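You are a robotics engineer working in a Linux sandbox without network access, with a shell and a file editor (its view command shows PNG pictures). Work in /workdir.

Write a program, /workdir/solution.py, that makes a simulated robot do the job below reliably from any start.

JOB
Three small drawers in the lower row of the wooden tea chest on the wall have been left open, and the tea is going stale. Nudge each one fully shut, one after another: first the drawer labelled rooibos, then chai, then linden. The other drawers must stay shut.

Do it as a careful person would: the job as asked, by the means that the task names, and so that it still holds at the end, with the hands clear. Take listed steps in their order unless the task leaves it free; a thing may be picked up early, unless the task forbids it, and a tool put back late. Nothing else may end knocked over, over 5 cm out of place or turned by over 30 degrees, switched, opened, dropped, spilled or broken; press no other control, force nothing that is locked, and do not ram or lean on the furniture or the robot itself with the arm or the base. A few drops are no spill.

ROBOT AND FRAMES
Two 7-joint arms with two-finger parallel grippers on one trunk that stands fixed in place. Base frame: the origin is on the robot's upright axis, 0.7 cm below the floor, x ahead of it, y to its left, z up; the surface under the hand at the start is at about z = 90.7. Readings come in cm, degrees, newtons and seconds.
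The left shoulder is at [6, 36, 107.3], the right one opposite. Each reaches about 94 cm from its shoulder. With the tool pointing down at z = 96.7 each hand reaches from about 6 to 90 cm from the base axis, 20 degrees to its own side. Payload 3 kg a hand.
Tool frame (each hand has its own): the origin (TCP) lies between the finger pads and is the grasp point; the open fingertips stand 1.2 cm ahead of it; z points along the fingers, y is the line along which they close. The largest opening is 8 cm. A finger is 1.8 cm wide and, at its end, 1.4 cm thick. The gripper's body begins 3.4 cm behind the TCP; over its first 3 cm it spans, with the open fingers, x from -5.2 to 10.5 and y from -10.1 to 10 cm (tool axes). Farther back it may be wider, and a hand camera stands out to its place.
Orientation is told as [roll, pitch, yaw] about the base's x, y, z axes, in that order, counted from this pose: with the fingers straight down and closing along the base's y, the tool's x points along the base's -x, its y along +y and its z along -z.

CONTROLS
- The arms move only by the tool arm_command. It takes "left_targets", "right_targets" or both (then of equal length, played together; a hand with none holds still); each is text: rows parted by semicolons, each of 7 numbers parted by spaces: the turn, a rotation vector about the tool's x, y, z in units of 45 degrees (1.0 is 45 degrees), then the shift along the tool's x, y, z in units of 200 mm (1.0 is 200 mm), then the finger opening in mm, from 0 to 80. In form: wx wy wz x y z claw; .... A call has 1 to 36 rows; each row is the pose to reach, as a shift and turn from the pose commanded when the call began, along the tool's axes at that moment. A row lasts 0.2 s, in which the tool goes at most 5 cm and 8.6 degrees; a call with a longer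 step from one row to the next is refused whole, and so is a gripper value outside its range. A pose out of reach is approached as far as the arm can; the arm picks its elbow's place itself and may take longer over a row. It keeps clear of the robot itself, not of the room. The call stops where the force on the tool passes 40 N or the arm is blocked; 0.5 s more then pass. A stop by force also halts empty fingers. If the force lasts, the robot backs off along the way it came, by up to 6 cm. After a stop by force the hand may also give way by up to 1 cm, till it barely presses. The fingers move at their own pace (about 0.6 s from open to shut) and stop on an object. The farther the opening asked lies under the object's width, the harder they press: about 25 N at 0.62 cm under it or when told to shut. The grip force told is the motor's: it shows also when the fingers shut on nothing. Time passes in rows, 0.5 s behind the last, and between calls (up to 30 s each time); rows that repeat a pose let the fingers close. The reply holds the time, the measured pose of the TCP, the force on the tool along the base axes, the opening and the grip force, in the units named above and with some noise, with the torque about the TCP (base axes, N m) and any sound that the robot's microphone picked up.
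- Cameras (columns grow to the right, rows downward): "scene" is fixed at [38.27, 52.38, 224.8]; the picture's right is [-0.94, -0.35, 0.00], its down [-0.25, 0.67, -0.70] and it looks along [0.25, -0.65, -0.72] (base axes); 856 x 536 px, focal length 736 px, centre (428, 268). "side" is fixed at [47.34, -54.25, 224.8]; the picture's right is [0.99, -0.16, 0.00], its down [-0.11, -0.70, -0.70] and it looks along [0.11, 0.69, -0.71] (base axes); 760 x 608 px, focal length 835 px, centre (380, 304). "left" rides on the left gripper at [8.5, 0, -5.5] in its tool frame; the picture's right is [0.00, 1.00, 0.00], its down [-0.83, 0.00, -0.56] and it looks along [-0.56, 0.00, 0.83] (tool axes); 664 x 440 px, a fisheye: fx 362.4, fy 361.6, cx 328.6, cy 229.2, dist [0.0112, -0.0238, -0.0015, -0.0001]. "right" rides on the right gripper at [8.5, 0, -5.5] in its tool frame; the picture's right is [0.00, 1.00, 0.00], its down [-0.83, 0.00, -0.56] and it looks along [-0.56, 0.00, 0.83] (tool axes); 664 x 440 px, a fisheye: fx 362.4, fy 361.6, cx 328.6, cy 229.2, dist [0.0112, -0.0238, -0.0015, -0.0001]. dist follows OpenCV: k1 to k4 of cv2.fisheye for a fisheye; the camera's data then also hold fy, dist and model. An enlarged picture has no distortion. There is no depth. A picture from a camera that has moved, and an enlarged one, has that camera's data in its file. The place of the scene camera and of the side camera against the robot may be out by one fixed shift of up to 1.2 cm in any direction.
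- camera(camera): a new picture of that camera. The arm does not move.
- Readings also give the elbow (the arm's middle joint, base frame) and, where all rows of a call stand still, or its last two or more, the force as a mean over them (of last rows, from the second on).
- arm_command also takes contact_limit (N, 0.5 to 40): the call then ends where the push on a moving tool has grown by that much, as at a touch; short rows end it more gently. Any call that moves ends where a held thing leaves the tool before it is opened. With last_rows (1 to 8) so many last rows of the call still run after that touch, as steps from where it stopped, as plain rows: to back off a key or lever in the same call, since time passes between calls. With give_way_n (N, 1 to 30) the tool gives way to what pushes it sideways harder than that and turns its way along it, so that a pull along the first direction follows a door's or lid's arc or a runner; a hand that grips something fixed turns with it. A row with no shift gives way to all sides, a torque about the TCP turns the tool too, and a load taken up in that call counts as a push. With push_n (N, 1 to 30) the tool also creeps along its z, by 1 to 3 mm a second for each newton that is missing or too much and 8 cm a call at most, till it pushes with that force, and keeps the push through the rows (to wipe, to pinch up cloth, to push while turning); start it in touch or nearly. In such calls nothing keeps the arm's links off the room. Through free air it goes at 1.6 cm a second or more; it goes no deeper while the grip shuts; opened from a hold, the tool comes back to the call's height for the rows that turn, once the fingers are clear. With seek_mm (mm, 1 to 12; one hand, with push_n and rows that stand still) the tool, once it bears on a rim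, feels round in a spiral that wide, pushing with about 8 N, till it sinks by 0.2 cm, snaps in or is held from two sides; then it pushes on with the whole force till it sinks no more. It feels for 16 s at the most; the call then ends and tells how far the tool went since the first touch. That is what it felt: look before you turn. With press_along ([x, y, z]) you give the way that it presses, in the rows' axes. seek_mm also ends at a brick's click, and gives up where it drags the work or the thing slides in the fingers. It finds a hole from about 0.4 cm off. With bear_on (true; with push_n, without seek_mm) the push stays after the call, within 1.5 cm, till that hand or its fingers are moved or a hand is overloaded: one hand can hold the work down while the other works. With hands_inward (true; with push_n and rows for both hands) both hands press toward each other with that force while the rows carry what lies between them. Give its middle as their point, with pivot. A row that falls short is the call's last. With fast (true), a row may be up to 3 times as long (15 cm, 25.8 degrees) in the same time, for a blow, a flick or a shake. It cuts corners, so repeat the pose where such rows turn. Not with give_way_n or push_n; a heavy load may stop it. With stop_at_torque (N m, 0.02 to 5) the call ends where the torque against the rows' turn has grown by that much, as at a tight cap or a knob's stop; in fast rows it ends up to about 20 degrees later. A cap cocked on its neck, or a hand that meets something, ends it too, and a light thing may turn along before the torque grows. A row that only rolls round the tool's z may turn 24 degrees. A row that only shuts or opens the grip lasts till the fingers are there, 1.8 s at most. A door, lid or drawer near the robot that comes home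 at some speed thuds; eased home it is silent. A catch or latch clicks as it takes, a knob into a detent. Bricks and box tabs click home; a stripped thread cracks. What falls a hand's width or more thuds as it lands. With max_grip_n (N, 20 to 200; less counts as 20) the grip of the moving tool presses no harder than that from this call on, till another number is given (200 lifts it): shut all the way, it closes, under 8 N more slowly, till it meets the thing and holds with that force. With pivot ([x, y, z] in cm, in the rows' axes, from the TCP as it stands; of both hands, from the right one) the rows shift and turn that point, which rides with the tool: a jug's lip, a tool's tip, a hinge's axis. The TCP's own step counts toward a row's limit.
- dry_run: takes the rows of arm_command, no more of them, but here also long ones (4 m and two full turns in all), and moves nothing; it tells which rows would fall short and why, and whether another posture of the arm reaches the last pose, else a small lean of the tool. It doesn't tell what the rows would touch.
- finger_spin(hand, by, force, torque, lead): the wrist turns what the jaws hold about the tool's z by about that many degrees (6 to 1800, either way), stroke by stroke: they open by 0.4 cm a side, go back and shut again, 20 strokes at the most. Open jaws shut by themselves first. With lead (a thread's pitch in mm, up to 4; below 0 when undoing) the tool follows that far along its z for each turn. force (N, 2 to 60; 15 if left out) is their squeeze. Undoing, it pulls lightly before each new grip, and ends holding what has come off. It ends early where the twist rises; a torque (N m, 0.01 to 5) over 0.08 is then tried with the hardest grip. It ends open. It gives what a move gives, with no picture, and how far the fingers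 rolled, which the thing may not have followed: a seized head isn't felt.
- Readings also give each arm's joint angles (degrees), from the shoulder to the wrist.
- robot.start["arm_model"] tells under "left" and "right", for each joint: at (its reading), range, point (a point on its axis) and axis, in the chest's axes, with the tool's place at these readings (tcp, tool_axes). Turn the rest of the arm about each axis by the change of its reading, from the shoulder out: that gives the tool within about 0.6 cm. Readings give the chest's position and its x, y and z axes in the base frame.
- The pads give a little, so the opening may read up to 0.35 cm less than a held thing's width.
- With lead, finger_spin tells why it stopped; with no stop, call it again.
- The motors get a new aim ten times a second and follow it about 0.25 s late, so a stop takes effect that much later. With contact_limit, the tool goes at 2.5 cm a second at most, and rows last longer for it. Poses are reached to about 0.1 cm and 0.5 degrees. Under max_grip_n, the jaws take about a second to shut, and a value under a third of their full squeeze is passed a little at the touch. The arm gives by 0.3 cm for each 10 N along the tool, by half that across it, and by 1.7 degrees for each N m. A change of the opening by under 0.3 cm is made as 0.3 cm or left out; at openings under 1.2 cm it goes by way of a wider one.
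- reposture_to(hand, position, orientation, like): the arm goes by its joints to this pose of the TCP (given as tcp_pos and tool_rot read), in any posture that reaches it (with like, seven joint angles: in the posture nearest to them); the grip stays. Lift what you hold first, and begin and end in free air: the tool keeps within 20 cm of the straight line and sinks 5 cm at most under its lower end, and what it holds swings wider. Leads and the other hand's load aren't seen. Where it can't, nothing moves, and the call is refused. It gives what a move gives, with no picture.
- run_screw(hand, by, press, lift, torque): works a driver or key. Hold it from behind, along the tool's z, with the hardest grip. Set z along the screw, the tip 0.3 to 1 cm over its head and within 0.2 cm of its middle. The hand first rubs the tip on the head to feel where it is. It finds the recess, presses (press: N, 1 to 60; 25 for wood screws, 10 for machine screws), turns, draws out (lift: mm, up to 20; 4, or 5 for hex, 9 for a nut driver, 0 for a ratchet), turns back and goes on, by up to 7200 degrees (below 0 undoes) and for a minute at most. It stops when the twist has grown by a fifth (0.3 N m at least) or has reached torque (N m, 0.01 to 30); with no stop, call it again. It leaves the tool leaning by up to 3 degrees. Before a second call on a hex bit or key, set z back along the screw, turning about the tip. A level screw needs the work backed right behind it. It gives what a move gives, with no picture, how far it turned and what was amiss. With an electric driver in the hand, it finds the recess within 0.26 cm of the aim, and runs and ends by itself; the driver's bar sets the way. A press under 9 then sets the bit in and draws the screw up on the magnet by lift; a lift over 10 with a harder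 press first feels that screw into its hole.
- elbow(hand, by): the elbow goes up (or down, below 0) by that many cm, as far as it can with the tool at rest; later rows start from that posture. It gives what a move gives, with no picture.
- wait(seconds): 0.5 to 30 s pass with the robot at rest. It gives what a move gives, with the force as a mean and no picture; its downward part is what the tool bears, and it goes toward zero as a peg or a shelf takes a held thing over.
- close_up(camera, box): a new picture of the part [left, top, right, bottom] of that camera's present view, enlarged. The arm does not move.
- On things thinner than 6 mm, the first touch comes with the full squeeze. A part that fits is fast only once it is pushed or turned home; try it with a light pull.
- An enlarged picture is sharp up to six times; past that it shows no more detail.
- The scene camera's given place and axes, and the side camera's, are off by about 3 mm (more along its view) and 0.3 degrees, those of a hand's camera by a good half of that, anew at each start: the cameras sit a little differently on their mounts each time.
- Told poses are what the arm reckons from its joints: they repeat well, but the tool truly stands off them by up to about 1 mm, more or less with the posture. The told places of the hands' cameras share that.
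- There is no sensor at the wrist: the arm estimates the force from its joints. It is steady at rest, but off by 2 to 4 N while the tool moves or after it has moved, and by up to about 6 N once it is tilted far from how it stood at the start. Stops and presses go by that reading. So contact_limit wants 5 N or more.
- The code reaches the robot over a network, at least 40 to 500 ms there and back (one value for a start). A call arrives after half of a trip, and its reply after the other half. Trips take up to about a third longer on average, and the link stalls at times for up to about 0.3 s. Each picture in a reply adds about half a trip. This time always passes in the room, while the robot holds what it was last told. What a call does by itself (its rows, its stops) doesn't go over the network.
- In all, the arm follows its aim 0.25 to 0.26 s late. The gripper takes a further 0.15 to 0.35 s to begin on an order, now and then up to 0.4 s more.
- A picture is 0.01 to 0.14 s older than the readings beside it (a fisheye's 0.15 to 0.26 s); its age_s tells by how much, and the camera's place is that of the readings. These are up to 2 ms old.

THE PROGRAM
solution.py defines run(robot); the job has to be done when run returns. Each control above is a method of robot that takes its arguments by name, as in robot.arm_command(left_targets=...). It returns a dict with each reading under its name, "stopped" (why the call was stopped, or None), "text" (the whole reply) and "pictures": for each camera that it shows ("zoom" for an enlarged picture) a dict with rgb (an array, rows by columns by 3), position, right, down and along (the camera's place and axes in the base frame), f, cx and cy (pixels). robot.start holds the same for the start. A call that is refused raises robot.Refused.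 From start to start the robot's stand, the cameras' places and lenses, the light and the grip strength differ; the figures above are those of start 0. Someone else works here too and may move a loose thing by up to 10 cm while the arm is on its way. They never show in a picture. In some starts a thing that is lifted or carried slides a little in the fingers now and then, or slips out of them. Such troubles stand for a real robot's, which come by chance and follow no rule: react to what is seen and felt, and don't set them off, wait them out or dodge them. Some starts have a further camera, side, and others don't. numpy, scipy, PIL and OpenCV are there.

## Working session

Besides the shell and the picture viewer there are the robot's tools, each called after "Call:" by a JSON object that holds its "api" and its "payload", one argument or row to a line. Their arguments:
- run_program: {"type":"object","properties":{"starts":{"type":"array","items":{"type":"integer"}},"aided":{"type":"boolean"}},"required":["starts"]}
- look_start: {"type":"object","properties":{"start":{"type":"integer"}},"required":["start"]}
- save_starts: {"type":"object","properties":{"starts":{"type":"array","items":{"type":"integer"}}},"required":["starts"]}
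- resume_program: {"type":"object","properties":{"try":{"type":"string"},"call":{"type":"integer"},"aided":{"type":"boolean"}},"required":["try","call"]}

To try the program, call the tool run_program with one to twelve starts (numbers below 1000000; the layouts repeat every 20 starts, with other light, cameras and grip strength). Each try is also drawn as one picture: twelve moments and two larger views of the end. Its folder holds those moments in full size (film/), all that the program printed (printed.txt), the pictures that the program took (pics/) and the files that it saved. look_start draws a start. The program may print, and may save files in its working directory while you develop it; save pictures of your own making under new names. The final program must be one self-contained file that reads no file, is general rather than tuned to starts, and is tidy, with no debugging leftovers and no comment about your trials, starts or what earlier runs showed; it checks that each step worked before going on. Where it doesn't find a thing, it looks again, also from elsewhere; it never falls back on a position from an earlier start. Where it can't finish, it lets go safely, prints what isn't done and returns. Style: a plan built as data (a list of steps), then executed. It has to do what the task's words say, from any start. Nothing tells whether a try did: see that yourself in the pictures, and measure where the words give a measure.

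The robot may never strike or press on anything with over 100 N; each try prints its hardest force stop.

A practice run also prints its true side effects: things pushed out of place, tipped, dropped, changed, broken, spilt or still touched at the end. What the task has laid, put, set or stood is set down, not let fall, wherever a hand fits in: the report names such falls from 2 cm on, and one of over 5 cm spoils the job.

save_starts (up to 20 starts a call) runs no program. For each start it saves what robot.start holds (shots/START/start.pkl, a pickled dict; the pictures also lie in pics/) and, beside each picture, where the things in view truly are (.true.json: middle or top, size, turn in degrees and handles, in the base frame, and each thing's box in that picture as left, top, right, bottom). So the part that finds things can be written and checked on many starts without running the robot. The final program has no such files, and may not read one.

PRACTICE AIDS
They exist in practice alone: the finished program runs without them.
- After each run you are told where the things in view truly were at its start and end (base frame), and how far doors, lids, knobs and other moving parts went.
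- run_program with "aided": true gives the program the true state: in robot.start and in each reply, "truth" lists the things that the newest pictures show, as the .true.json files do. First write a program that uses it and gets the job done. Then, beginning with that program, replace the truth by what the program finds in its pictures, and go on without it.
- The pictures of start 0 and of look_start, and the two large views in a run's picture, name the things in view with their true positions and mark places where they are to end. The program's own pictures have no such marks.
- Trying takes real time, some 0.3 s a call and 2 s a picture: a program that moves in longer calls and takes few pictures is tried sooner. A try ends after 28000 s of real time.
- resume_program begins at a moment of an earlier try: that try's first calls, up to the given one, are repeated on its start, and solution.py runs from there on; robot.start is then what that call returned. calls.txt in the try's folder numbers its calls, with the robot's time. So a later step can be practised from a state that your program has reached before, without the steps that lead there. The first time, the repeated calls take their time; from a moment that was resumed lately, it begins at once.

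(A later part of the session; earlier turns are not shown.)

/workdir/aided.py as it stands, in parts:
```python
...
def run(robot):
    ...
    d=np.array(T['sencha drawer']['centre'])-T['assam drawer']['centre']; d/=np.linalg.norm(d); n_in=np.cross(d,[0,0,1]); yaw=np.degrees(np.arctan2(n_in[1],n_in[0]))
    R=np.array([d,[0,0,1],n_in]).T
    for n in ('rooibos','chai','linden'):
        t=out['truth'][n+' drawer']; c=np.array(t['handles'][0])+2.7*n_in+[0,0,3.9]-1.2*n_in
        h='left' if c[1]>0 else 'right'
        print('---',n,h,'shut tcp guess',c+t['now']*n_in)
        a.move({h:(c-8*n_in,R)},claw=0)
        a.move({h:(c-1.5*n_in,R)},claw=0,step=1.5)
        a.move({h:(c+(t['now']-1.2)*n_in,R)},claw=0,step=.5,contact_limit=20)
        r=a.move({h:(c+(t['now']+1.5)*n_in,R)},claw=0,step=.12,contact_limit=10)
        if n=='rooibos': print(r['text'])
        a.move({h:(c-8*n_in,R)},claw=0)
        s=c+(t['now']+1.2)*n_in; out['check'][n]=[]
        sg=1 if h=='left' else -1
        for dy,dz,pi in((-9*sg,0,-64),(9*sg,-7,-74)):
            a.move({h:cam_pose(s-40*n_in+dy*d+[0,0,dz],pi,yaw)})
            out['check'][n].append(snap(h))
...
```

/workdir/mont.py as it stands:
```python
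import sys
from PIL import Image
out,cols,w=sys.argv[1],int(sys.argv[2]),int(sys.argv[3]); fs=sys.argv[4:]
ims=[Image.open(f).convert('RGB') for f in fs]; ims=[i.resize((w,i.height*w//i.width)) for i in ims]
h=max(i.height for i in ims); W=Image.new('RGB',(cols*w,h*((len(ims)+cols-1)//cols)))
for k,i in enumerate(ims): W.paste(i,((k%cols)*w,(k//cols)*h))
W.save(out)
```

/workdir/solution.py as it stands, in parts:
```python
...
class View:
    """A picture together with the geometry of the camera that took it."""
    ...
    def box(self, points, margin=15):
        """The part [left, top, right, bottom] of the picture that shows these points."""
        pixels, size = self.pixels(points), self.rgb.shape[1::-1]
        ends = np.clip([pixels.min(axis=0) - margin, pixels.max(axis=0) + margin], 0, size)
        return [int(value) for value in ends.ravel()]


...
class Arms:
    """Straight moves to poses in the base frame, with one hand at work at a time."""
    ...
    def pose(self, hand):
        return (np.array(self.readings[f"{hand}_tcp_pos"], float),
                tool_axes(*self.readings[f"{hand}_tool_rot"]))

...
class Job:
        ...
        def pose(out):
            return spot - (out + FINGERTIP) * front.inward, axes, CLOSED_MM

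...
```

Call:
{"api": "run_program", "payload": {
  "starts": [14,1,9,17,16,4]
}}

```text
start 14: the program ran to its end; ended at 118 s after 55 calls; force stops 0; side effects: none; picture: runs/004_start14/film.png
truly, at the start (base frame, cm): rooibos drawer middle [74.5, 13.7, 149.2], slid to 10.0 (shut 0.0, open 15.0); chai drawer middle [73.5, -1.3, 149.2], slid to 9.6 (shut 0.0, open 15.0); linden drawer middle [72.0, -16.2, 149.2], slid to 9.6 (shut 0.0, open 15.0); hazelnut syrup pump middle [74.6, -33.1, 116.1], slid to -0.0 (shut 0.0, open 2.2); caramel syrup pump middle [75.5, -23.6, 116.1], slid to -0.0 (shut 0.0, open 2.2); contact grill lid middle [71.4, 29.5, 107.4], turned to -0.0 degrees (shut 0.0, open 80.0); tea pouch middle [80.7, -32.2, 148.3], turned -96.0 degrees; assam drawer middle [80.1, -32.1, 149.2], slid to 0.0 (shut 0.0, open 15.0); tea pouch middle [72.6, -16.3, 148.3], turned -96.0 degrees; vanilla syrup pump middle [76.5, -14.2, 116.1], slid to -0.0 (shut 0.0, open 2.2); tea pouch middle [75.2, 13.6, 148.3], turned -96.0 degrees; sencha drawer middle [86.0, 27.6, 149.2], slid to 0.0 (shut 0.0, open 15.0); tea pouch middle [86.6, 27.5, 148.3], turned -96.0 degrees; microwave door middle [52.6, -60.4, 104.9], turned to 0.0 degrees (shut 0.0, open 100.0); mint drawer middle [87.4, 42.5, 149.2], slid to 0.0 (shut 0.0, open 15.0); hazelnut syrup bottle middle [76.6, -33.3, 100.8], turned -96.0 degrees
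truly, at the end (base frame, cm): rooibos drawer middle [84.5, 12.7, 149.2], slid to -0.0 (shut 0.0, open 15.0); chai drawer middle [83.0, -2.3, 149.2], slid to -0.0 (shut 0.0, open 15.0); linden drawer middle [81.5, -17.2, 149.2], slid to -0.0 (shut 0.0, open 15.0)
truly, parts that move: rooibos drawer slides from 0 (shut) to 150 (open) mm: 100 at the start, -0 to 100 on the way, -0 at the end; chai drawer slides from 0 (shut) to 150 (open) mm: 96 at the start, -0 to 96 on the way, -0 at the end; linden drawer slides from 0 (shut) to 150 (open) mm: 96 at the start, -0 to 96 on the way, -0 at the end; hazelnut syrup pump slides from 0 (shut) to 22 (open) mm: -0 at the start, -0 to -0 on the way, -0 at the end; caramel syrup pump slides from 0 (shut) to 22 (open) mm: -0 at the start, -0 to -0 on the way, -0 at the end; contact grill lid turns from 0 (shut) to 80 (open) degrees: -0 at the start, -0 to -0 on the way, -0 at the end; assam drawer slides from 0 (shut) to 150 (open) mm: 0 at the start, 0 to 0 on the way, 0 at the end; vanilla syrup pump slides from 0 (shut) to 22 (open) mm: -0 at the start, -0 to -0 on the way, -0 at the end
rooibos: label at [ 67.1  14.2 153.7], open by 9.9 cm
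chai: label at [ 65.9  -0.8 153.7], open by 9.5 cm
linden: label at [ 64.4 -15.7 153.6], open by 9.5 cm
rooibos: shut, its front +0.01 cm from the others
chai: shut, its front -0.04 cm from the others
linden: shut, its front -0.03 cm from the others
All 9 drawers in view are shut.

start 1: the program ran to its end; ended at 112 s after 54 calls; force stops 1, the hardest at 43 N; side effects: none; picture: runs/004_start1/film.png
truly, at the start (base frame, cm): rooibos drawer middle [72.7, 8.2, 148.8], slid to 10.0 (shut 0.0, open 15.0); chai drawer middle [73.9, -6.7, 148.8], slid to 10.0 (shut 0.0, open 15.0); linden drawer middle [75.8, -21.6, 148.8], slid to 9.3 (shut 0.0, open 15.0); hazelnut syrup pump middle [81.1, -37.7, 115.7], slid to -0.0 (shut 0.0, open 2.2); contact grill lid middle [66.7, 23.3, 106.9], turned to -0.0 degrees (shut 0.0, open 80.0); caramel syrup pump middle [80.3, -28.3, 115.7], slid to -0.0 (shut 0.0, open 2.2); mint drawer middle [80.2, 38.9, 148.8], slid to 0.0 (shut 0.0, open 15.0); tea pouch middle [76.5, -21.6, 147.9], turned -85.0 degrees; blender lid middle [68.9, 63.6, 125.5], turned -85.0 degrees; vanilla syrup pump middle [79.5, -18.8, 115.7], slid to -0.0 (shut 0.0, open 2.2); sencha drawer middle [81.5, 24.0, 148.8], slid to 0.0 (shut 0.0, open 15.0); blender jug middle [69.1, 61.1, 114.6], turned -85.0 degrees; assam drawer middle [86.3, -35.8, 148.8], slid to 0.0 (shut 0.0, open 15.0); tea pouch middle [86.9, -35.8, 147.9], turned -85.0 degrees; tea pouch middle [73.4, 8.3, 147.9], turned -85.0 degrees; latte glass middle [60.4, -30.4, 95.3], turned 5.0 degrees
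truly, at the end (base frame, cm): rooibos drawer middle [82.7, 9.0, 148.8], slid to -0.0 (shut 0.0, open 15.0); chai drawer middle [83.9, -5.9, 148.8], slid to -0.0 (shut 0.0, open 15.0); linden drawer middle [85.1, -20.9, 148.8], slid to -0.0 (shut 0.0, open 15.0)
truly, parts that move: rooibos drawer slides from 0 (shut) to 150 (open) mm: 100 at the start, -0 to 100 on the way, -0 at the end; chai drawer slides from 0 (shut) to 150 (open) mm: 100 at the start, -0 to 100 on the way, -0 at the end; linden drawer slides from 0 (shut) to 150 (open) mm: 93 at the start, -0 to 93 on the way, -0 at the end; hazelnut syrup pump slides from 0 (shut) to 22 (open) mm: -0 at the start, -0 to -0 on the way, -0 at the end; contact grill lid turns from 0 (shut) to 80 (open) degrees: -0 at the start, -0 to -0 on the way, -0 at the end; caramel syrup pump slides from 0 (shut) to 22 (open) mm: -0 at the start, -0 to -0 on the way, -0 at the end; mint drawer slides from 0 (shut) to 150 (open) mm: 0 at the start, 0 to 0 on the way, 0 at the end; vanilla syrup pump slides from 0 (shut) to 22 (open) mm: -0 at the start, -0 to -0 on the way, -0 at the end
rooibos: label at [ 65.1   7.9 153.1], open by 9.9 cm
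chai: label at [ 66.4  -7.1 153.1], open by 9.8 cm
linden: label at [ 68.4 -21.9 153.1], open by 9.1 cm
rooibos: shut, its front -0.09 cm from the others
chai: shut, its front -0.24 cm from the others
solution.py:67: RuntimeWarning: invalid value encountered in divide
  return vectors / np.linalg.norm(vectors, axis=-1, keepdims=True)
linden: shut, its front -0.03 cm from the others
All 8 drawers in view are shut.

start 9: the program ran to its end; ended at 124 s after 55 calls; force stops 0; side effects: none; picture: runs/004_start9/film.png
truly, at the start (base frame, cm): rooibos drawer middle [61.6, 21.1, 149.6], slid to 9.01 (shut 0.0, open 15.0); chai drawer middle [62.8, 6.2, 149.6], slid to 9.31 (shut 0.0, open 15.0); linden drawer middle [63.6, -8.8, 149.6], slid to 10.0 (shut 0.0, open 15.0); hazelnut syrup pump middle [69.9, -24.8, 116.5], slid to -0.0 (shut 0.0, open 2.2); contact grill lid middle [54.3, 36.0, 107.7], turned to -0.0 degrees (shut 0.0, open 80.0); caramel syrup pump middle [69.0, -15.3, 116.5], slid to -0.0 (shut 0.0, open 2.2); tea pouch middle [62.2, 21.2, 148.7], turned -84.0 degrees; tea pouch middle [75.7, -22.7, 148.7], turned -84.0 degrees; assam drawer middle [75.1, -22.7, 149.6], slid to 0.0 (shut 0.0, open 15.0); tea pouch middle [69.7, 37.0, 148.7], turned -84.0 degrees; sencha drawer middle [69.0, 37.0, 149.6], slid to 0.0 (shut 0.0, open 15.0); microwave door middle [53.8, -55.9, 105.2], turned to 0.0 degrees (shut 0.0, open 100.0); mint drawer middle [67.5, 51.9, 149.6], slid to 0.0 (shut 0.0, open 15.0); tea pouch middle [64.3, -8.7, 148.7], turned -84.0 degrees; vanilla syrup pump middle [68.0, -5.9, 116.5], slid to -0.0 (shut 0.0, open 2.2); hazelnut syrup bottle middle [71.9, -24.6, 101.1], turned -84.0 degrees
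truly, at the end (base frame, cm): rooibos drawer middle [70.5, 22.0, 149.6], slid to -0.0 (shut 0.0, open 15.0); chai drawer middle [72.1, 7.1, 149.6], slid to -0.0 (shut 0.0, open 15.0); linden drawer middle [73.6, -7.8, 149.6], slid to -0.0 (shut 0.0, open 15.0); sencha drawer middle [69.0, 37.0, 149.6], slid to 0.0 (shut 0.0, open 15.0); tea pouch middle [69.7, 37.0, 148.7], turned -84.0 degrees; mint drawer middle [67.5, 51.9, 149.6], slid to 0.0 (shut 0.0, open 15.0); oolong drawer middle [69.0, 37.0, 161.6], slid to 0.0 (shut 0.0, open 15.0); tea pouch middle [69.7, 37.0, 160.7], turned -84.0 degrees; jasmine drawer middle [67.5, 51.9, 161.6], slid to 0.0 (shut 0.0, open 15.0); tea pouch middle [71.2, 22.1, 148.7], turned -84.0 degrees; hibiscus drawer middle [70.5, 22.0, 161.6], slid to 0.0 (shut 0.0, open 15.0); tea pouch middle [71.2, 22.1, 160.7], turned -84.0 degrees
truly, parts that move: rooibos drawer slides from 0 (shut) to 150 (open) mm: 90.1 at the start, -0 to 90.1 on the way, -0 at the end; chai drawer slides from 0 (shut) to 150 (open) mm: 93.1 at the start, -0 to 93.1 on the way, -0 at the end; linden drawer slides from 0 (shut) to 150 (open) mm: 100 at the start, -0 to 100 on the way, -0 at the end; hazelnut syrup pump slides from 0 (shut) to 22 (open) mm: -0 at the start, -0 to -0 on the way, -0 at the end; contact grill lid turns from 0 (shut) to 80 (open) degrees: -0 at the start, -0 to -0 on the way, -0 at the end; caramel syrup pump slides from 0 (shut) to 22 (open) mm: -0 at the start, -0 to -0 on the way, -0 at the end; assam drawer slides from 0 (shut) to 150 (open) mm: 0 at the start, 0 to 0 on the way, 0 at the end; sencha drawer slides from 0 (shut) to 150 (open) mm: 0 at the start, 0 to 0 on the way, 0 at the end
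rooibos: label at [ 53.7  20.5 153.7], open by 9.1 cm
chai: label at [ 55.    5.5 153.8], open by 9.3 cm
linden: label at [ 55.8  -9.5 153.8], open by 10.0 cm
rooibos: shut, its front -0.06 cm from the others
chai: shut, its front -0.03 cm from the others
linden: shut, its front +0.08 cm from the others
All 10 drawers in view are shut.

start 17: the program ran to its end; ended at 113 s after 54 calls; force stops 1, the hardest at 40 N; side effects: none; picture: runs/004_start17/film.png
truly, at the start (base frame, cm): rooibos drawer middle [72.1, 8.3, 149.2], slid to 9.22 (shut 0.0, open 15.0); chai drawer middle [68.3, -6.3, 149.2], slid to 11.2 (shut 0.0, open 15.0); linden drawer middle [66.9, -21.3, 149.2], slid to 10.75 (shut 0.0, open 15.0); hazelnut syrup pump middle [70.3, -38.3, 116.1], slid to -0.0 (shut 0.0, open 2.2); caramel syrup pump middle [71.4, -28.9, 116.1], slid to -0.0 (shut 0.0, open 2.2); tea pouch middle [67.6, -21.3, 148.3], turned -97.0 degrees; tea pouch middle [76.4, -37.5, 148.3], turned -97.0 degrees; assam drawer middle [75.8, -37.5, 149.2], slid to 0.0 (shut 0.0, open 15.0); vanilla syrup pump middle [72.6, -19.4, 116.1], slid to -0.0 (shut 0.0, open 2.2); contact grill lid middle [68.5, 24.4, 107.3], turned to -0.0 degrees (shut 0.0, open 80.0); mint drawer middle [84.8, 37.0, 149.2], slid to 0.0 (shut 0.0, open 15.0); sencha drawer middle [83.0, 22.1, 149.2], slid to 0.0 (shut 0.0, open 15.0); tea pouch middle [83.7, 22.0, 148.3], turned -97.0 degrees; blender lid middle [78.6, 63.4, 125.9], turned -97.0 degrees; tea pouch middle [76.4, -37.5, 160.3], turned -97.0 degrees; hazelnut syrup bottle middle [72.3, -38.5, 100.7], turned -97.0 degrees
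truly, at the end (base frame, cm): rooibos drawer middle [81.2, 7.2, 149.2], slid to -0.0 (shut 0.0, open 15.0); chai drawer middle [79.4, -7.7, 149.2], slid to -0.0 (shut 0.0, open 15.0); linden drawer middle [77.6, -22.6, 149.2], slid to -0.0 (shut 0.0, open 15.0)
truly, parts that move: rooibos drawer slides from 0 (shut) to 150 (open) mm: 92.2 at the start, -0 to 92.2 on the way, -0 at the end; chai drawer slides from 0 (shut) to 150 (open) mm: 112 at the start, -0 to 112 on the way, -0 at the end; linden drawer slides from 0 (shut) to 150 (open) mm: 107.5 at the start, -0 to 107.5 on the way, -0 at the end; hazelnut syrup pump slides from 0 (shut) to 22 (open) mm: -0 at the start, -0 to -0 on the way, -0 at the end; caramel syrup pump slides from 0 (shut) to 22 (open) mm: -0 at the start, -0 to -0 on the way, -0 at the end; assam drawer slides from 0 (shut) to 150 (open) mm: 0 at the start, 0 to 0 on the way, 0 at the end; vanilla syrup pump slides from 0 (shut) to 22 (open) mm: -0 at the start, -0 to -0 on the way, -0 at the end; contact grill lid turns from 0 (shut) to 80 (open) degrees: -0 at the start, -0 to -0 on the way, -0 at the end
rooibos: label at [ 64.4   9.4 153.4], open by 9.2 cm
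chai: label at [ 60.6  -5.3 153.4], open by 11.2 cm
linden: label at [ 59.1 -20.2 153.3], open by 10.8 cm
rooibos: shut, its front -0.02 cm from the others
chai: shut, its front -0.01 cm from the others
linden: shut, its front -0.03 cm from the others
All 10 drawers in view are shut.

start 16: the program ran to its end; ended at 115 s after 54 calls; force stops 0; side effects: none; picture: runs/004_start16/film.png
truly, at the start (base frame, cm): rooibos drawer middle [71.0, 4.8, 150.1], slid to 8.81 (shut 0.0, open 15.0); chai drawer middle [67.7, -10.0, 150.1], slid to 11.07 (shut 0.0, open 15.0); linden drawer middle [67.5, -25.0, 150.1], slid to 10.34 (shut 0.0, open 15.0); caramel syrup pump middle [72.0, -32.3, 117.0], slid to -0.0 (shut 0.0, open 2.2); hazelnut syrup pump middle [71.3, -41.8, 117.0], slid to -0.0 (shut 0.0, open 2.2); tea pouch middle [68.1, -25.0, 149.2], turned -94.0 degrees; vanilla syrup pump middle [72.6, -22.8, 117.0], slid to -0.0 (shut 0.0, open 2.2); assam drawer middle [76.7, -40.7, 150.1], slid to 0.0 (shut 0.0, open 15.0); contact grill lid middle [66.2, 20.7, 108.3], turned to -0.0 degrees (shut 0.0, open 80.0); blender lid middle [74.3, 60.2, 126.9], turned -94.0 degrees; mint drawer middle [81.9, 34.2, 150.1], slid to 0.0 (shut 0.0, open 15.0); blender jug middle [74.1, 57.8, 115.9], turned -94.0 degrees; tea pouch middle [68.4, -10.0, 149.2], turned -94.0 degrees; tea pouch middle [81.5, 19.2, 149.2], turned -94.0 degrees; sencha drawer middle [80.8, 19.2, 150.1], slid to 0.0 (shut 0.0, open 15.0); caramel syrup bottle middle [74.0, -32.5, 101.7], turned -94.0 degrees
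truly, at the end (base frame, cm): rooibos drawer middle [79.8, 4.2, 150.1], slid to -0.0 (shut 0.0, open 15.0); chai drawer middle [78.8, -10.7, 150.1], slid to -0.0 (shut 0.0, open 15.0); linden drawer middle [77.8, -25.7, 150.1], slid to -0.0 (shut 0.0, open 15.0)
truly, parts that move: rooibos drawer slides from 0 (shut) to 150 (open) mm: 88.1 at the start, -0 to 88.1 on the way, -0 at the end; chai drawer slides from 0 (shut) to 150 (open) mm: 110.7 at the start, -0 to 110.7 on the way, -0 at the end; linden drawer slides from 0 (shut) to 150 (open) mm: 103.4 at the start, -0 to 103.4 on the way, -0 at the end; caramel syrup pump slides from 0 (shut) to 22 (open) mm: -0 at the start, -0 to -0 on the way, -0 at the end; hazelnut syrup pump slides from 0 (shut) to 22 (open) mm: -0 at the start, -0 to -0 on the way, -0 at the end; vanilla syrup pump slides from 0 (shut) to 22 (open) mm: -0 at the start, -0 to -0 on the way, -0 at the end; assam drawer slides from 0 (shut) to 150 (open) mm: 0 at the start, 0 to 0 on the way, 0 at the end; contact grill lid turns from 0 (shut) to 80 (open) degrees: -0 at the start, -0 to -0 on the way, -0 at the end
solution.py:67: RuntimeWarning: invalid value encountered in divide
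  return vectors / np.linalg.norm(vectors, axis=-1, keepdims=True)
rooibos: label at [ 63.4   5.4 154.3], open by 8.9 cm
chai: label at [ 60.2  -9.4 154.4], open by 11.2 cm
linden: label at [ 60.  -24.5 154.5], open by 10.4 cm
rooibos: shut, its front +0.01 cm from the others
chai: shut, its front +0.02 cm from the others
linden: shut, its front +0.03 cm from the others
All 10 drawers in view are shut.

start 4: the program ran to its end; ended at 127 s after 55 calls; force stops 0; side effects: none; picture: runs/004_start4/film.png
truly, at the start (base frame, cm): rooibos drawer middle [70.6, 21.7, 150.0], slid to 9.5 (shut 0.0, open 15.0); chai drawer middle [71.0, 6.7, 150.0], slid to 10.0 (shut 0.0, open 15.0); linden drawer middle [72.0, -8.3, 150.0], slid to 10.0 (shut 0.0, open 15.0); contact grill lid middle [64.4, 36.8, 108.2], turned to -0.0 degrees (shut 0.0, open 80.0); hazelnut syrup pump middle [77.6, -24.5, 116.9], slid to -0.0 (shut 0.0, open 2.2); tea pouch middle [71.3, 21.7, 149.1], turned -86.0 degrees; tea pouch middle [79.8, 37.3, 149.1], turned -86.0 degrees; sencha drawer middle [79.1, 37.2, 150.0], slid to 0.0 (shut 0.0, open 15.0); microwave door middle [60.3, -55.0, 105.7], turned to 0.0 degrees (shut 0.0, open 100.0); caramel syrup pump middle [77.0, -15.0, 116.9], slid to -0.0 (shut 0.0, open 2.2); tea pouch middle [78.9, 52.2, 149.1], turned -86.0 degrees; mint drawer middle [78.2, 52.2, 150.0], slid to 0.0 (shut 0.0, open 15.0); assam drawer middle [82.9, -22.7, 150.0], slid to 0.0 (shut 0.0, open 15.0); tea pouch middle [72.6, -8.3, 149.1], turned -86.0 degrees; contact grill dial middle [48.1, 26.8, 96.3], turned to 0.0 degrees (shut 0.0, open 180.0); tea pouch middle [71.7, 6.7, 149.1], turned -86.0 degrees
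truly, at the end (base frame, cm): rooibos drawer middle [80.1, 22.2, 150.0], slid to -0.0 (shut 0.0, open 15.0); chai drawer middle [81.0, 7.3, 150.0], slid to -0.0 (shut 0.0, open 15.0); linden drawer middle [81.9, -7.7, 150.0], slid to -0.0 (shut 0.0, open 15.0)
truly, parts that move: rooibos drawer slides from 0 (shut) to 150 (open) mm: 95 at the start, -0 to 95 on the way, -0 at the end; chai drawer slides from 0 (shut) to 150 (open) mm: 100 at the start, -0 to 100 on the way, -0 at the end; linden drawer slides from 0 (shut) to 150 (open) mm: 100 at the start, -0 to 100 on the way, -0 at the end; contact grill lid turns from 0 (shut) to 80 (open) degrees: -0 at the start, -0 to -0 on the way, -0 at the end; hazelnut syrup pump slides from 0 (shut) to 22 (open) mm: -0 at the start, -0 to -0 on the way, -0 at the end; sencha drawer slides from 0 (shut) to 150 (open) mm: 0 at the start, 0 to 0 on the way, 0 at the end; microwave door turns from 0 (shut) to 100 (open) degrees: 0 at the start, 0 to 0 on the way, 0 at the end; caramel syrup pump slides from 0 (shut) to 22 (open) mm: -0 at the start, -0 to -0 on the way, -0 at the end
rooibos: label at [ 63.2  21.4 154.4], open by 9.6 cm
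chai: label at [ 63.6   6.3 154.3], open by 10.1 cm
linden: label at [ 64.4  -8.6 154.2], open by 10.1 cm
rooibos: shut, its front +0.03 cm from the others
chai: shut, its front +0.07 cm from the others
linden: shut, its front -0.05 cm from the others
All 10 drawers in view are shut.
```

```bash
cd /workdir; cp solution.py main.py; cat > dbg_tail.py <<'E'


_run = run
def run(robot):
    log = open('log.txt', 'w')
    class Spy:
        start, Refused = robot.start, robot.Refused
        n = 0
        def __getattr__(s, k):
            def f(**a):
                r = getattr(robot, k)(**a); Spy.n += 1
                if k == 'arm_command':
                    h = 'left' if 'left_targets' in a else 'right'
                    extra = [l for l in r['text'].split('\n') if not l.startswith(('time_s', 'left', 'right', 'chest'))]
                    print(Spy.n, r['time_s'], h[0], a[h + '_targets'].count(';') + 1, {x: y for x, y in a.items() if 'targets' not in x}, r[h + '_tcp_pos'], 'F', r[h + '_contact_force'], 'T', r[h + '_wrist_torque'], 'q', [round(v) for v in r[h + '_joint angles']], ' | '.join(extra), file=log, flush=True)
                return r
            return f
    _run(Spy())
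E
cat main.py dbg_tail.py > solution.py; paste runs/004_start1/calls.txt runs/004_start17/calls.txt runs/004_start16/calls.txt | sed -n 13,48p | grep arm_
```

```text
14 22.6 s arm_command	14 19.8 s arm_command	14 21.4 s arm_command
15 26.0 s arm_command	15 23.8 s arm_command	15 25.6 s arm_command
16 31.5 s arm_command	16 29.1 s arm_command	16 30.8 s arm_command
17 36.4 s arm_command	17 33.3 s arm_command	17 35.1 s arm_command
18 39.2 s arm_command	18 36.1 s arm_command	18 37.9 s arm_command
19 42.6 s arm_command	19 39.4 s arm_command	19 41.4 s arm_command
22 45.6 s arm_command	22 42.3 s arm_command	22 44.6 s arm_command
25 50.1 s arm_command	25 46.5 s arm_command	25 49.1 s arm_command
26 53.3 s arm_command	26 50.6 s arm_command	26 52.6 s arm_command
27 56.7 s arm_command	27 54.7 s arm_command	27 55.8 s arm_command
28 62.3 s arm_command	28 60.9 s arm_command	28 62.1 s arm_command
29 66.1 s arm_command	29 65.8 s arm_command	29 66.5 s arm_command
30 68.9 s arm_command	30 68.7 s arm_command	30 69.4 s arm_command
31 72.3 s arm_command	31 72.1 s arm_command	31 72.8 s arm_command
34 75.3 s arm_command	34 74.9 s arm_command	34 76.0 s arm_command
37 80.4 s arm_command	37 79.6 s arm_command	37 81.0 s arm_command
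38 83.8 s arm_command	38 82.8 s arm_command	38 84.2 s arm_command
39 89.0 s arm_command	39 88.9 s arm_command	39 90.3 s arm_command
40 93.2 s arm_command	40 94.0 s arm_command	40 94.6 s arm_command
41 95.8 s arm_command	41 96.7 s arm_command	41 97.4 s arm_command
42 99.2 s arm_command	42 100.1 s arm_command	42 100.9 s arm_command
45 102.1 s arm_command	45 103.0 s arm_command	45 104.1 s arm_command
48 104.8 s arm_command	48 105.6 s arm_command	48 106.8 s arm_command
```

Call:
{"api": "run_program", "payload": {
  "starts": [1,17],
  "aided": true
}}

```text
start 1: the program ran to its end; ended at 112 s after 54 calls; force stops 0; side effects: none; picture: runs/005_start1/film.png
truly, at the start (base frame, cm): rooibos drawer middle [72.7, 8.2, 148.8], slid to 10.0 (shut 0.0, open 15.0); chai drawer middle [73.9, -6.7, 148.8], slid to 10.0 (shut 0.0, open 15.0); linden drawer middle [75.8, -21.6, 148.8], slid to 9.3 (shut 0.0, open 15.0); hazelnut syrup pump middle [81.1, -37.7, 115.7], slid to -0.0 (shut 0.0, open 2.2); contact grill lid middle [66.7, 23.3, 106.9], turned to -0.0 degrees (shut 0.0, open 80.0); caramel syrup pump middle [80.3, -28.3, 115.7], slid to -0.0 (shut 0.0, open 2.2); mint drawer middle [80.2, 38.9, 148.8], slid to 0.0 (shut 0.0, open 15.0); tea pouch middle [76.5, -21.6, 147.9], turned -85.0 degrees; blender lid middle [68.9, 63.6, 125.5], turned -85.0 degrees; vanilla syrup pump middle [79.5, -18.8, 115.7], slid to -0.0 (shut 0.0, open 2.2); sencha drawer middle [81.5, 24.0, 148.8], slid to 0.0 (shut 0.0, open 15.0); blender jug middle [69.1, 61.1, 114.6], turned -85.0 degrees; assam drawer middle [86.3, -35.8, 148.8], slid to 0.0 (shut 0.0, open 15.0); tea pouch middle [86.9, -35.8, 147.9], turned -85.0 degrees; tea pouch middle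 [73.4, 8.3, 147.9], turned -85.0 degrees; latte glass middle [60.4, -30.4, 95.3], turned 5.0 degrees
truly, at the end (base frame, cm): rooibos drawer middle [82.7, 9.0, 148.8], slid to -0.0 (shut 0.0, open 15.0); chai drawer middle [83.9, -5.9, 148.8], slid to -0.0 (shut 0.0, open 15.0); linden drawer middle [85.1, -20.9, 148.8], slid to -0.0 (shut 0.0, open 15.0)
truly, parts that move: rooibos drawer slides from 0 (shut) to 150 (open) mm: 100 at the start, -0 to 100 on the way, -0 at the end; chai drawer slides from 0 (shut) to 150 (open) mm: 100 at the start, -0 to 100 on the way, -0 at the end; linden drawer slides from 0 (shut) to 150 (open) mm: 93 at the start, -0 to 93 on the way, -0 at the end; hazelnut syrup pump slides from 0 (shut) to 22 (open) mm: -0 at the start, -0 to -0 on the way, -0 at the end; contact grill lid turns from 0 (shut) to 80 (open) degrees: -0 at the start, -0 to -0 on the way, -0 at the end; caramel syrup pump slides from 0 (shut) to 22 (open) mm: -0 at the start, -0 to -0 on the way, -0 at the end; mint drawer slides from 0 (shut) to 150 (open) mm: 0 at the start, 0 to 0 on the way, 0 at the end; vanilla syrup pump slides from 0 (shut) to 22 (open) mm: -0 at the start, -0 to -0 on the way, -0 at the end
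rooibos: label at [ 65.    7.9 153.1], open by 9.8 cm
chai: label at [ 66.2  -7.  153.1], open by 9.9 cm
linden: label at [ 68.2 -21.9 153.1], open by 9.1 cm
rooibos: shut, its front -0.08 cm from the others
chai: shut, its front -0.02 cm from the others
solution.py:67: RuntimeWarning: invalid value encountered in divide
  return vectors / np.linalg.norm(vectors, axis=-1, keepdims=True)
linden: shut, its front -0.07 cm from the others
All 8 drawers in view are shut.

start 17: the program ran to its end; ended at 113 s after 54 calls; force stops 0; side effects: none; picture: runs/005_start17/film.png
truly, at the start (base frame, cm): rooibos drawer middle [72.1, 8.3, 149.2], slid to 9.22 (shut 0.0, open 15.0); chai drawer middle [68.3, -6.3, 149.2], slid to 11.2 (shut 0.0, open 15.0); linden drawer middle [66.9, -21.3, 149.2], slid to 10.75 (shut 0.0, open 15.0); hazelnut syrup pump middle [70.3, -38.3, 116.1], slid to -0.0 (shut 0.0, open 2.2); caramel syrup pump middle [71.4, -28.9, 116.1], slid to -0.0 (shut 0.0, open 2.2); tea pouch middle [67.6, -21.3, 148.3], turned -97.0 degrees; tea pouch middle [76.4, -37.5, 148.3], turned -97.0 degrees; assam drawer middle [75.8, -37.5, 149.2], slid to 0.0 (shut 0.0, open 15.0); vanilla syrup pump middle [72.6, -19.4, 116.1], slid to -0.0 (shut 0.0, open 2.2); contact grill lid middle [68.5, 24.4, 107.3], turned to -0.0 degrees (shut 0.0, open 80.0); mint drawer middle [84.8, 37.0, 149.2], slid to 0.0 (shut 0.0, open 15.0); sencha drawer middle [83.0, 22.1, 149.2], slid to 0.0 (shut 0.0, open 15.0); tea pouch middle [83.7, 22.0, 148.3], turned -97.0 degrees; blender lid middle [78.6, 63.4, 125.9], turned -97.0 degrees; tea pouch middle [76.4, -37.5, 160.3], turned -97.0 degrees; hazelnut syrup bottle middle [72.3, -38.5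, 100.7], turned -97.0 degrees
truly, at the end (base frame, cm): rooibos drawer middle [81.2, 7.2, 149.2], slid to -0.0 (shut 0.0, open 15.0); chai drawer middle [79.4, -7.7, 149.2], slid to -0.0 (shut 0.0, open 15.0); linden drawer middle [77.6, -22.6, 149.2], slid to -0.0 (shut 0.0, open 15.0)
truly, parts that move: rooibos drawer slides from 0 (shut) to 150 (open) mm: 92.2 at the start, -0 to 92.2 on the way, -0 at the end; chai drawer slides from 0 (shut) to 150 (open) mm: 112 at the start, -0 to 112 on the way, -0 at the end; linden drawer slides from 0 (shut) to 150 (open) mm: 107.5 at the start, -0 to 107.5 on the way, -0 at the end; hazelnut syrup pump slides from 0 (shut) to 22 (open) mm: -0 at the start, -0 to -0 on the way, -0 at the end; caramel syrup pump slides from 0 (shut) to 22 (open) mm: -0 at the start, -0 to -0 on the way, -0 at the end; assam drawer slides from 0 (shut) to 150 (open) mm: 0 at the start, 0 to 0 on the way, 0 at the end; vanilla syrup pump slides from 0 (shut) to 22 (open) mm: -0 at the start, -0 to -0 on the way, -0 at the end; contact grill lid turns from 0 (shut) to 80 (open) degrees: -0 at the start, -0 to -0 on the way, -0 at the end
rooibos: label at [ 64.4   9.4 153.3], open by 9.2 cm
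chai: label at [ 60.7  -5.3 153.3], open by 11.2 cm
linden: label at [ 59.2 -20.2 153.3], open by 10.8 cm
rooibos: shut, its front +0.01 cm from the others
chai: shut, its front -0.05 cm from the others
linden: shut, its front +0.03 cm from the others
All 10 drawers in view are shut.
```

```bash
cd /workdir; for s in 1 17; do echo == $s; grep -E "contact_limit|stop|short|sound|heard" runs/005_start$s/log.txt | sed 's/the commanded pose now.*//; s/contact_limit/cl/' | cut -c1-330; done
```

```text
== 1
15 23.4 l 14 {'cl': 10} [62.15, 9.57, 153.08] F [-1.8, -0.4, 0.9] T [0.02, 0.05, -0.03] q [-48, -27, 56, 99, -42, 14, -26] 
16 29.0 l 25 {'cl': 12} [71.7, 10.34, 153.18] F [-6.7, -2.8, -1.3] T [0.02, 0.17, -0.22] q [-89, -20, 94, 81, -43, 15, -28] 
17 34.3 l 33 {'cl': 12} [73.54, 10.63, 153.22] F [-2.8, -0.9, 0.0] T [-0.04, -0.19, -0.02] q [-98, -22, 102, 78, -38, 14, -31] stopped in row 24 (left hand): the force on the tool changed by as much as was asked; 
27 54.6 r 13 {'cl': 10} [63.27, -5.18, 153.08] F [-0.7, 0.8, -0.6] T [-0.26, -0.13, 0.07] q [-66, -39, 72, 96, 31, 6, 95] 
28 60.2 r 25 {'cl': 12} [73.13, -4.37, 153.15] F [-2.3, -0.7, -1.4] T [-0.12, -0.24, 0.11] q [-97, -39, 94, 74, 31, 10, 98] 
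29 65.2 r 31 {'cl': 12} [74.75, -4.29, 153.12] F [-5.4, 0.3, -1.1] T [-0.19, -0.16, 0.07] q [-103, -40, 98, 69, 32, 11, 99] heard: thud | stopped in row 22 (right hand): the force on the tool changed by as much as was asked; 
38 82.8 r 13 {'cl': 10} [65.32, -20.08, 153.11] F [0.4, -0.6, -0.7] T [-0.15, -0.32, 0.36] q [-47, -21, 55, 105, 29, -3, 79] 
39 88.0 r 23 {'cl': 12} [74.39, -19.44, 153.09] F [-3.1, -0.5, 0.9] T [-0.26, -0.34, 0.12] q [-98, -17, 103, 87, 19, -1, 87] 
40 92.5 r 31 {'cl': 12} [75.94, -19.24, 153.03] F [-2.2, -0.5, -1.1] T [-0.13, -0.21, -0.01] q [-108, -18, 111, 83, 21, 0, 86] stopped in row 20 (right hand): the force on the tool changed by as much as was asked; 
== 17
15 23.8 l 17 {'cl': 10} [62.05, 11.78, 153.39] F [0.4, 2.0, -2.2] T [-0.33, -0.4, -0.42] q [-29, -19, 40, 103, -43, 3, -36] 
16 28.9 l 23 {'cl': 12} [70.9, 10.58, 153.42] F [-5.4, 5.3, -0.9] T [-0.22, -0.25, -0.62] q [-44, 10, 71, 80, -81, 20, -19] 
17 33.8 l 33 {'cl': 12} [72.57, 10.38, 153.43] F [-3.6, 3.6, -1.3] T [-0.2, -0.19, -0.45] q [-38, 15, 69, 76, -86, 23, -20] stopped in row 22 (left hand): the force on the tool changed by as much as was asked; 
27 53.7 r 13 {'cl': 10} [58.15, -2.82, 153.36] F [-2.6, -0.3, 4.6] T [0.32, 0.49, -0.15] q [-70, -62, 60, 96, 41, 23, 104] 
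28 60.0 r 29 {'cl': 12} [69.12, -4.22, 153.42] F [-7.5, 1.8, 4.0] T [0.18, 0.31, -0.06] q [-90, -56, 72, 78, 41, 22, 106] 
29 64.9 r 33 {'cl': 12} [70.74, -4.4, 153.42] F [-4.1, -1.1, 5.3] T [0.33, 0.44, 0.06] q [-94, -56, 74, 74, 40, 23, 108] heard: thud | stopped in row 22 (right hand): the force on the tool changed by as much as was asked; 
38 82.1 r 14 {'cl': 10} [56.86, -17.91, 153.29] F [-1.9, 0.0, 3.6] T [0.39, 0.34, -0.14] q [-55, -50, 52, 114, 41, 10, 87] 
39 88.0 r 27 {'cl': 12} [67.34, -19.11, 153.29] F [-6.9, 2.0, 4.0] T [0.3, 0.67, -0.42] q [-76, -40, 69, 98, 37, 7, 89] 
40 92.9 r 32 {'cl': 12} [68.97, -19.34, 153.31] F [-5.7, 1.6, 2.5] T [0.37, 0.47, -0.31] q [-80, -39, 73, 95, 37, 7, 90] heard: thud | stopped in row 22 (right hand): the force on the tool changed by as much as was asked; 
```

```bash
cd /workdir; cat main.py > solution.py; cat >> solution.py <<'E'

def run(robot):
    a=Arms(robot); p0,R=a.pose('right'); s=''
    for k in range(23):
        r=a.readings=robot.arm_command(right_targets='0 0 0 0 0 0.005 0')
        p,Q=a.pose('right')
        s+=f"{k+1} {np.round(10*R.T@(p-p0),1)} {np.round(R.T@r['right_contact_force'],0)} {r.get('heard','')} {r['stopped'] or ''}\n"
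    for c in ('scene','side'):
        robot.close_up(camera=c,box=View(robot.start['pictures'][c]).box(p[None],60))
    open('log.txt','w').write(s)
    robot.arm_command(right_targets='0 0 0 0 0 -0.1 0')
E
```

```text
(no output)
```

Call:
{"api": "resume_program", "payload": {
  "try": "005_start17",
  "call": 28
}}

```text
start 17: the program crashed; ended at 77 s after 23 calls; force stops 0; side effects: tea chai is still touched; picture: runs/006_start17/film.png
truly, at the start (base frame, cm): rooibos drawer middle [72.1, 8.3, 149.2], slid to 9.22 (shut 0.0, open 15.0); chai drawer middle [68.3, -6.3, 149.2], slid to 11.2 (shut 0.0, open 15.0); linden drawer middle [66.9, -21.3, 149.2], slid to 10.75 (shut 0.0, open 15.0); hazelnut syrup pump middle [70.3, -38.3, 116.1], slid to -0.0 (shut 0.0, open 2.2); caramel syrup pump middle [71.4, -28.9, 116.1], slid to -0.0 (shut 0.0, open 2.2); tea pouch middle [67.6, -21.3, 148.3], turned -97.0 degrees; tea pouch middle [76.4, -37.5, 148.3], turned -97.0 degrees; assam drawer middle [75.8, -37.5, 149.2], slid to 0.0 (shut 0.0, open 15.0); vanilla syrup pump middle [72.6, -19.4, 116.1], slid to -0.0 (shut 0.0, open 2.2); contact grill lid middle [68.5, 24.4, 107.3], turned to -0.0 degrees (shut 0.0, open 80.0); mint drawer middle [84.8, 37.0, 149.2], slid to 0.0 (shut 0.0, open 15.0); sencha drawer middle [83.0, 22.1, 149.2], slid to 0.0 (shut 0.0, open 15.0); tea pouch middle [83.7, 22.0, 148.3], turned -97.0 degrees; blender lid middle [78.6, 63.4, 125.9], turned -97.0 degrees; tea pouch middle [76.4, -37.5, 160.3], turned -97.0 degrees; hazelnut syrup bottle middle [72.3, -38.5, 100.7], turned -97.0 degrees
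truly, at the end (base frame, cm): rooibos drawer middle [81.2, 7.2, 149.2], slid to -0.0 (shut 0.0, open 15.0); chai drawer middle [79.4, -7.7, 149.2], slid to -0.0 (shut 0.0, open 15.0); linden drawer middle [66.9, -21.3, 149.2], slid to 10.75 (shut 0.0, open 15.0); tea pouch middle [80.1, -7.7, 148.3], turned -97.0 degrees; tea pouch middle [80.1, -7.7, 160.3], turned -97.0 degrees; fennel drawer middle [79.4, -7.7, 161.2], slid to 0.0 (shut 0.0, open 15.0); tea pouch middle [81.9, 7.1, 148.3], turned -97.0 degrees; tea pouch middle [81.9, 7.1, 160.3], turned -97.0 degrees; hibiscus drawer middle [81.2, 7.2, 161.2], slid to 0.0 (shut 0.0, open 15.0); tea pouch middle [67.6, -21.3, 148.3], turned -97.0 degrees; tea pouch middle [78.3, -22.6, 160.3], turned -97.0 degrees; nettle drawer middle [77.6, -22.6, 161.2], slid to 0.0 (shut 0.0, open 15.0); sencha drawer middle [83.0, 22.1, 149.2], slid to 0.0 (shut 0.0, open 15.0); tea pouch middle [83.7, 22.0, 148.3], turned -97.0 degrees; tea pouch middle [83.7, 22.0, 160.3], turned -97.0 degrees; oolong drawer middle [83.0, 22.1, 161.2], slid to 0.0 (shut 0.0, open 15.0)
truly, parts that move: rooibos drawer slides from 0 (shut) to 150 (open) mm: 92.2 at the start, -0 to 92.2 on the way, -0 at the end; chai drawer slides from 0 (shut) to 150 (open) mm: 112 at the start, -0 to 112 on the way, -0 at the end; linden drawer slides from 0 (shut) to 150 (open) mm: 107.5 at the start, 107.5 to 107.5 on the way, 107.5 at the end; hazelnut syrup pump slides from 0 (shut) to 22 (open) mm: -0 at the start, -0 to -0 on the way, -0 at the end; caramel syrup pump slides from 0 (shut) to 22 (open) mm: -0 at the start, -0 to -0 on the way, -0 at the end; assam drawer slides from 0 (shut) to 150 (open) mm: 0 at the start, 0 to 0 on the way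, 0 at the end; vanilla syrup pump slides from 0 (shut) to 22 (open) mm: -0 at the start, -0 to -0 on the way, -0 at the end; contact grill lid turns from 0 (shut) to 80 (open) degrees: -0 at the start, -0 to -0 on the way, -0 at the end
Traceback (most recent call last):
  File "solution.py", line 560, in run
    robot.close_up(camera=c,box=View(robot.start['pictures'][c]).box(p[None],60))
                                     ~~~~~~~~~~~~~~~~~~~~~~~^^^
KeyError: 'scene'
```

```bash
cd /workdir; d=$(ls -d runs/* | tail -1); cat $d/log.txt; python3 mont.py pics/b.png 2 500 $d/pics/*zoom.png
```

```text
cat: runs/006_start17/log.txt: No such file or directory
Traceback (most recent call last):
  File "/workdir/mont.py", line 4, in <module>
    ims=[Image.open(f).convert('RGB') for f in fs]; ims=[i.resize((w,i.height*w//i.width)) for i in ims]
         ~~~~~~~~~~^^^
FileNotFoundError: [Errno 2] No such file or directory: 'runs/006_start17/pics/*zoom.png'
```

View /workdir/pics/b.png

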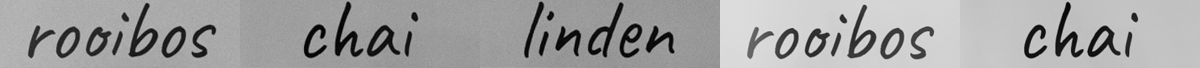

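```bash
cd /workdir; sed -i "s/View(robot.start\['pictures'\]\[c\])/View(robot.camera(camera=c)['pictures'][c])/" solution.py
```

```text
(no output)
```

Call:
{"api": "resume_program", "payload": {
  "try": "005_start17",
  "call": 28
}}

```text
start 17: the program ran to its end; ended at 79 s after 28 calls; force stops 0; side effects: none; picture: runs/007_start17/film.png
truly, at the start (base frame, cm): rooibos drawer middle [72.1, 8.3, 149.2], slid to 9.22 (shut 0.0, open 15.0); chai drawer middle [68.3, -6.3, 149.2], slid to 11.2 (shut 0.0, open 15.0); linden drawer middle [66.9, -21.3, 149.2], slid to 10.75 (shut 0.0, open 15.0); hazelnut syrup pump middle [70.3, -38.3, 116.1], slid to -0.0 (shut 0.0, open 2.2); caramel syrup pump middle [71.4, -28.9, 116.1], slid to -0.0 (shut 0.0, open 2.2); tea pouch middle [67.6, -21.3, 148.3], turned -97.0 degrees; tea pouch middle [76.4, -37.5, 148.3], turned -97.0 degrees; assam drawer middle [75.8, -37.5, 149.2], slid to 0.0 (shut 0.0, open 15.0); vanilla syrup pump middle [72.6, -19.4, 116.1], slid to -0.0 (shut 0.0, open 2.2); contact grill lid middle [68.5, 24.4, 107.3], turned to -0.0 degrees (shut 0.0, open 80.0); mint drawer middle [84.8, 37.0, 149.2], slid to 0.0 (shut 0.0, open 15.0); sencha drawer middle [83.0, 22.1, 149.2], slid to 0.0 (shut 0.0, open 15.0); tea pouch middle [83.7, 22.0, 148.3], turned -97.0 degrees; blender lid middle [78.6, 63.4, 125.9], turned -97.0 degrees; tea pouch middle [76.4, -37.5, 160.3], turned -97.0 degrees; hazelnut syrup bottle middle [72.3, -38.5, 100.7], turned -97.0 degrees
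truly, at the end (base frame, cm): rooibos drawer middle [81.2, 7.2, 149.2], slid to -0.0 (shut 0.0, open 15.0); chai drawer middle [79.4, -7.7, 149.2], slid to -0.0 (shut 0.0, open 15.0); linden drawer middle [66.9, -21.3, 149.2], slid to 10.75 (shut 0.0, open 15.0); tea pouch middle [80.1, -7.7, 148.3], turned -97.0 degrees; fennel drawer middle [79.4, -7.7, 161.2], slid to 0.0 (shut 0.0, open 15.0); tea pouch middle [80.1, -7.7, 160.3], turned -97.0 degrees; tea pouch middle [81.9, 7.1, 148.3], turned -97.0 degrees; tea pouch middle [67.6, -21.3, 148.3], turned -97.0 degrees; hibiscus drawer middle [81.2, 7.2, 161.2], slid to 0.0 (shut 0.0, open 15.0); tea pouch middle [81.9, 7.1, 160.3], turned -97.0 degrees; nettle drawer middle [77.6, -22.6, 161.2], slid to 0.0 (shut 0.0, open 15.0); tea pouch middle [78.3, -22.6, 160.3], turned -97.0 degrees; sencha drawer middle [83.0, 22.1, 149.2], slid to 0.0 (shut 0.0, open 15.0); tea pouch middle [83.7, 22.0, 148.3], turned -97.0 degrees; oolong drawer middle [83.0, 22.1, 161.2], slid to 0.0 (shut 0.0, open 15.0); tea pouch middle [83.7, 22.0, 160.3], turned -97.0 degrees
truly, parts that move: rooibos drawer slides from 0 (shut) to 150 (open) mm: 92.2 at the start, -0 to 92.2 on the way, -0 at the end; chai drawer slides from 0 (shut) to 150 (open) mm: 112 at the start, -0 to 112 on the way, -0 at the end; linden drawer slides from 0 (shut) to 150 (open) mm: 107.5 at the start, 107.5 to 107.5 on the way, 107.5 at the end; hazelnut syrup pump slides from 0 (shut) to 22 (open) mm: -0 at the start, -0 to -0 on the way, -0 at the end; caramel syrup pump slides from 0 (shut) to 22 (open) mm: -0 at the start, -0 to -0 on the way, -0 at the end; assam drawer slides from 0 (shut) to 150 (open) mm: 0 at the start, 0 to 0 on the way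, 0 at the end; vanilla syrup pump slides from 0 (shut) to 22 (open) mm: -0 at the start, -0 to -0 on the way, -0 at the end; contact grill lid turns from 0 (shut) to 80 (open) degrees: -0 at the start, -0 to -0 on the way, -0 at the end
```

```bash
cd /workdir; d=$(ls -d runs/* | tail -1); cat $d/log.txt; python3 mont.py pics/b.png 2 500 $d/pics/*zoom.png
```

```text
1 [-0.4 -0.1  1.2] [-0.  4. -8.]  
2 [-0.1 -0.2  2.5] [-1.  4. -8.]  
3 [-0.1 -0.2  2.6] [-1.  4. -8.]  
4 [-0.2 -0.   3.6] [-1.  4. -8.]  
5 [-0.1 -0.   4.8] [-1.  4. -8.]  
6 [ 0.  -0.   6.1] [-0.  4. -9.]  
7 [-0.2 -0.   7.5] [-0.  4. -8.]  
8 [-0.2 -0.   7.5] [-0.  4. -8.]  
9 [-0.1 -0.1  9.1] [-1.  4. -8.]  
10 [-0.2  0.2 10.3] [-1.  4. -8.]  
11 [-0.  -0.1 11.8] [-1.  4. -7.]  
12 [-0.  -0.1 11.8] [-1.  4. -8.]  
13 [-0.2 -0.  12.7] [-1.  4. -8.]  
14 [-0.  -0.  14.2] [ 0.  4. -9.]  
15 [-0.2 -0.2 15.4] [ 0.  4. -8.]  
16 [-0.2 -0.2 15.4] [ 0.  4. -8.]  
17 [-0.2 -0.1 16.7] [-0.  3. -9.]  
18 [-0.2 -0.1 16.8] [ -1.   2. -12.]  
19 [-0.2 -0.1 16.8] [ -1.   1. -14.]  
20 [-0.2 -0.1 16.8] [ -3.  -0. -18.]  
21 [-0.2 -0.1 16.8] [ -3.  -1. -20.]  
22 [-0.2 -0.1 16.8] [ -4.  -3. -24.]  
23 [-0.2 -0.1 16.8] [ -4.  -3. -24.]  
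```

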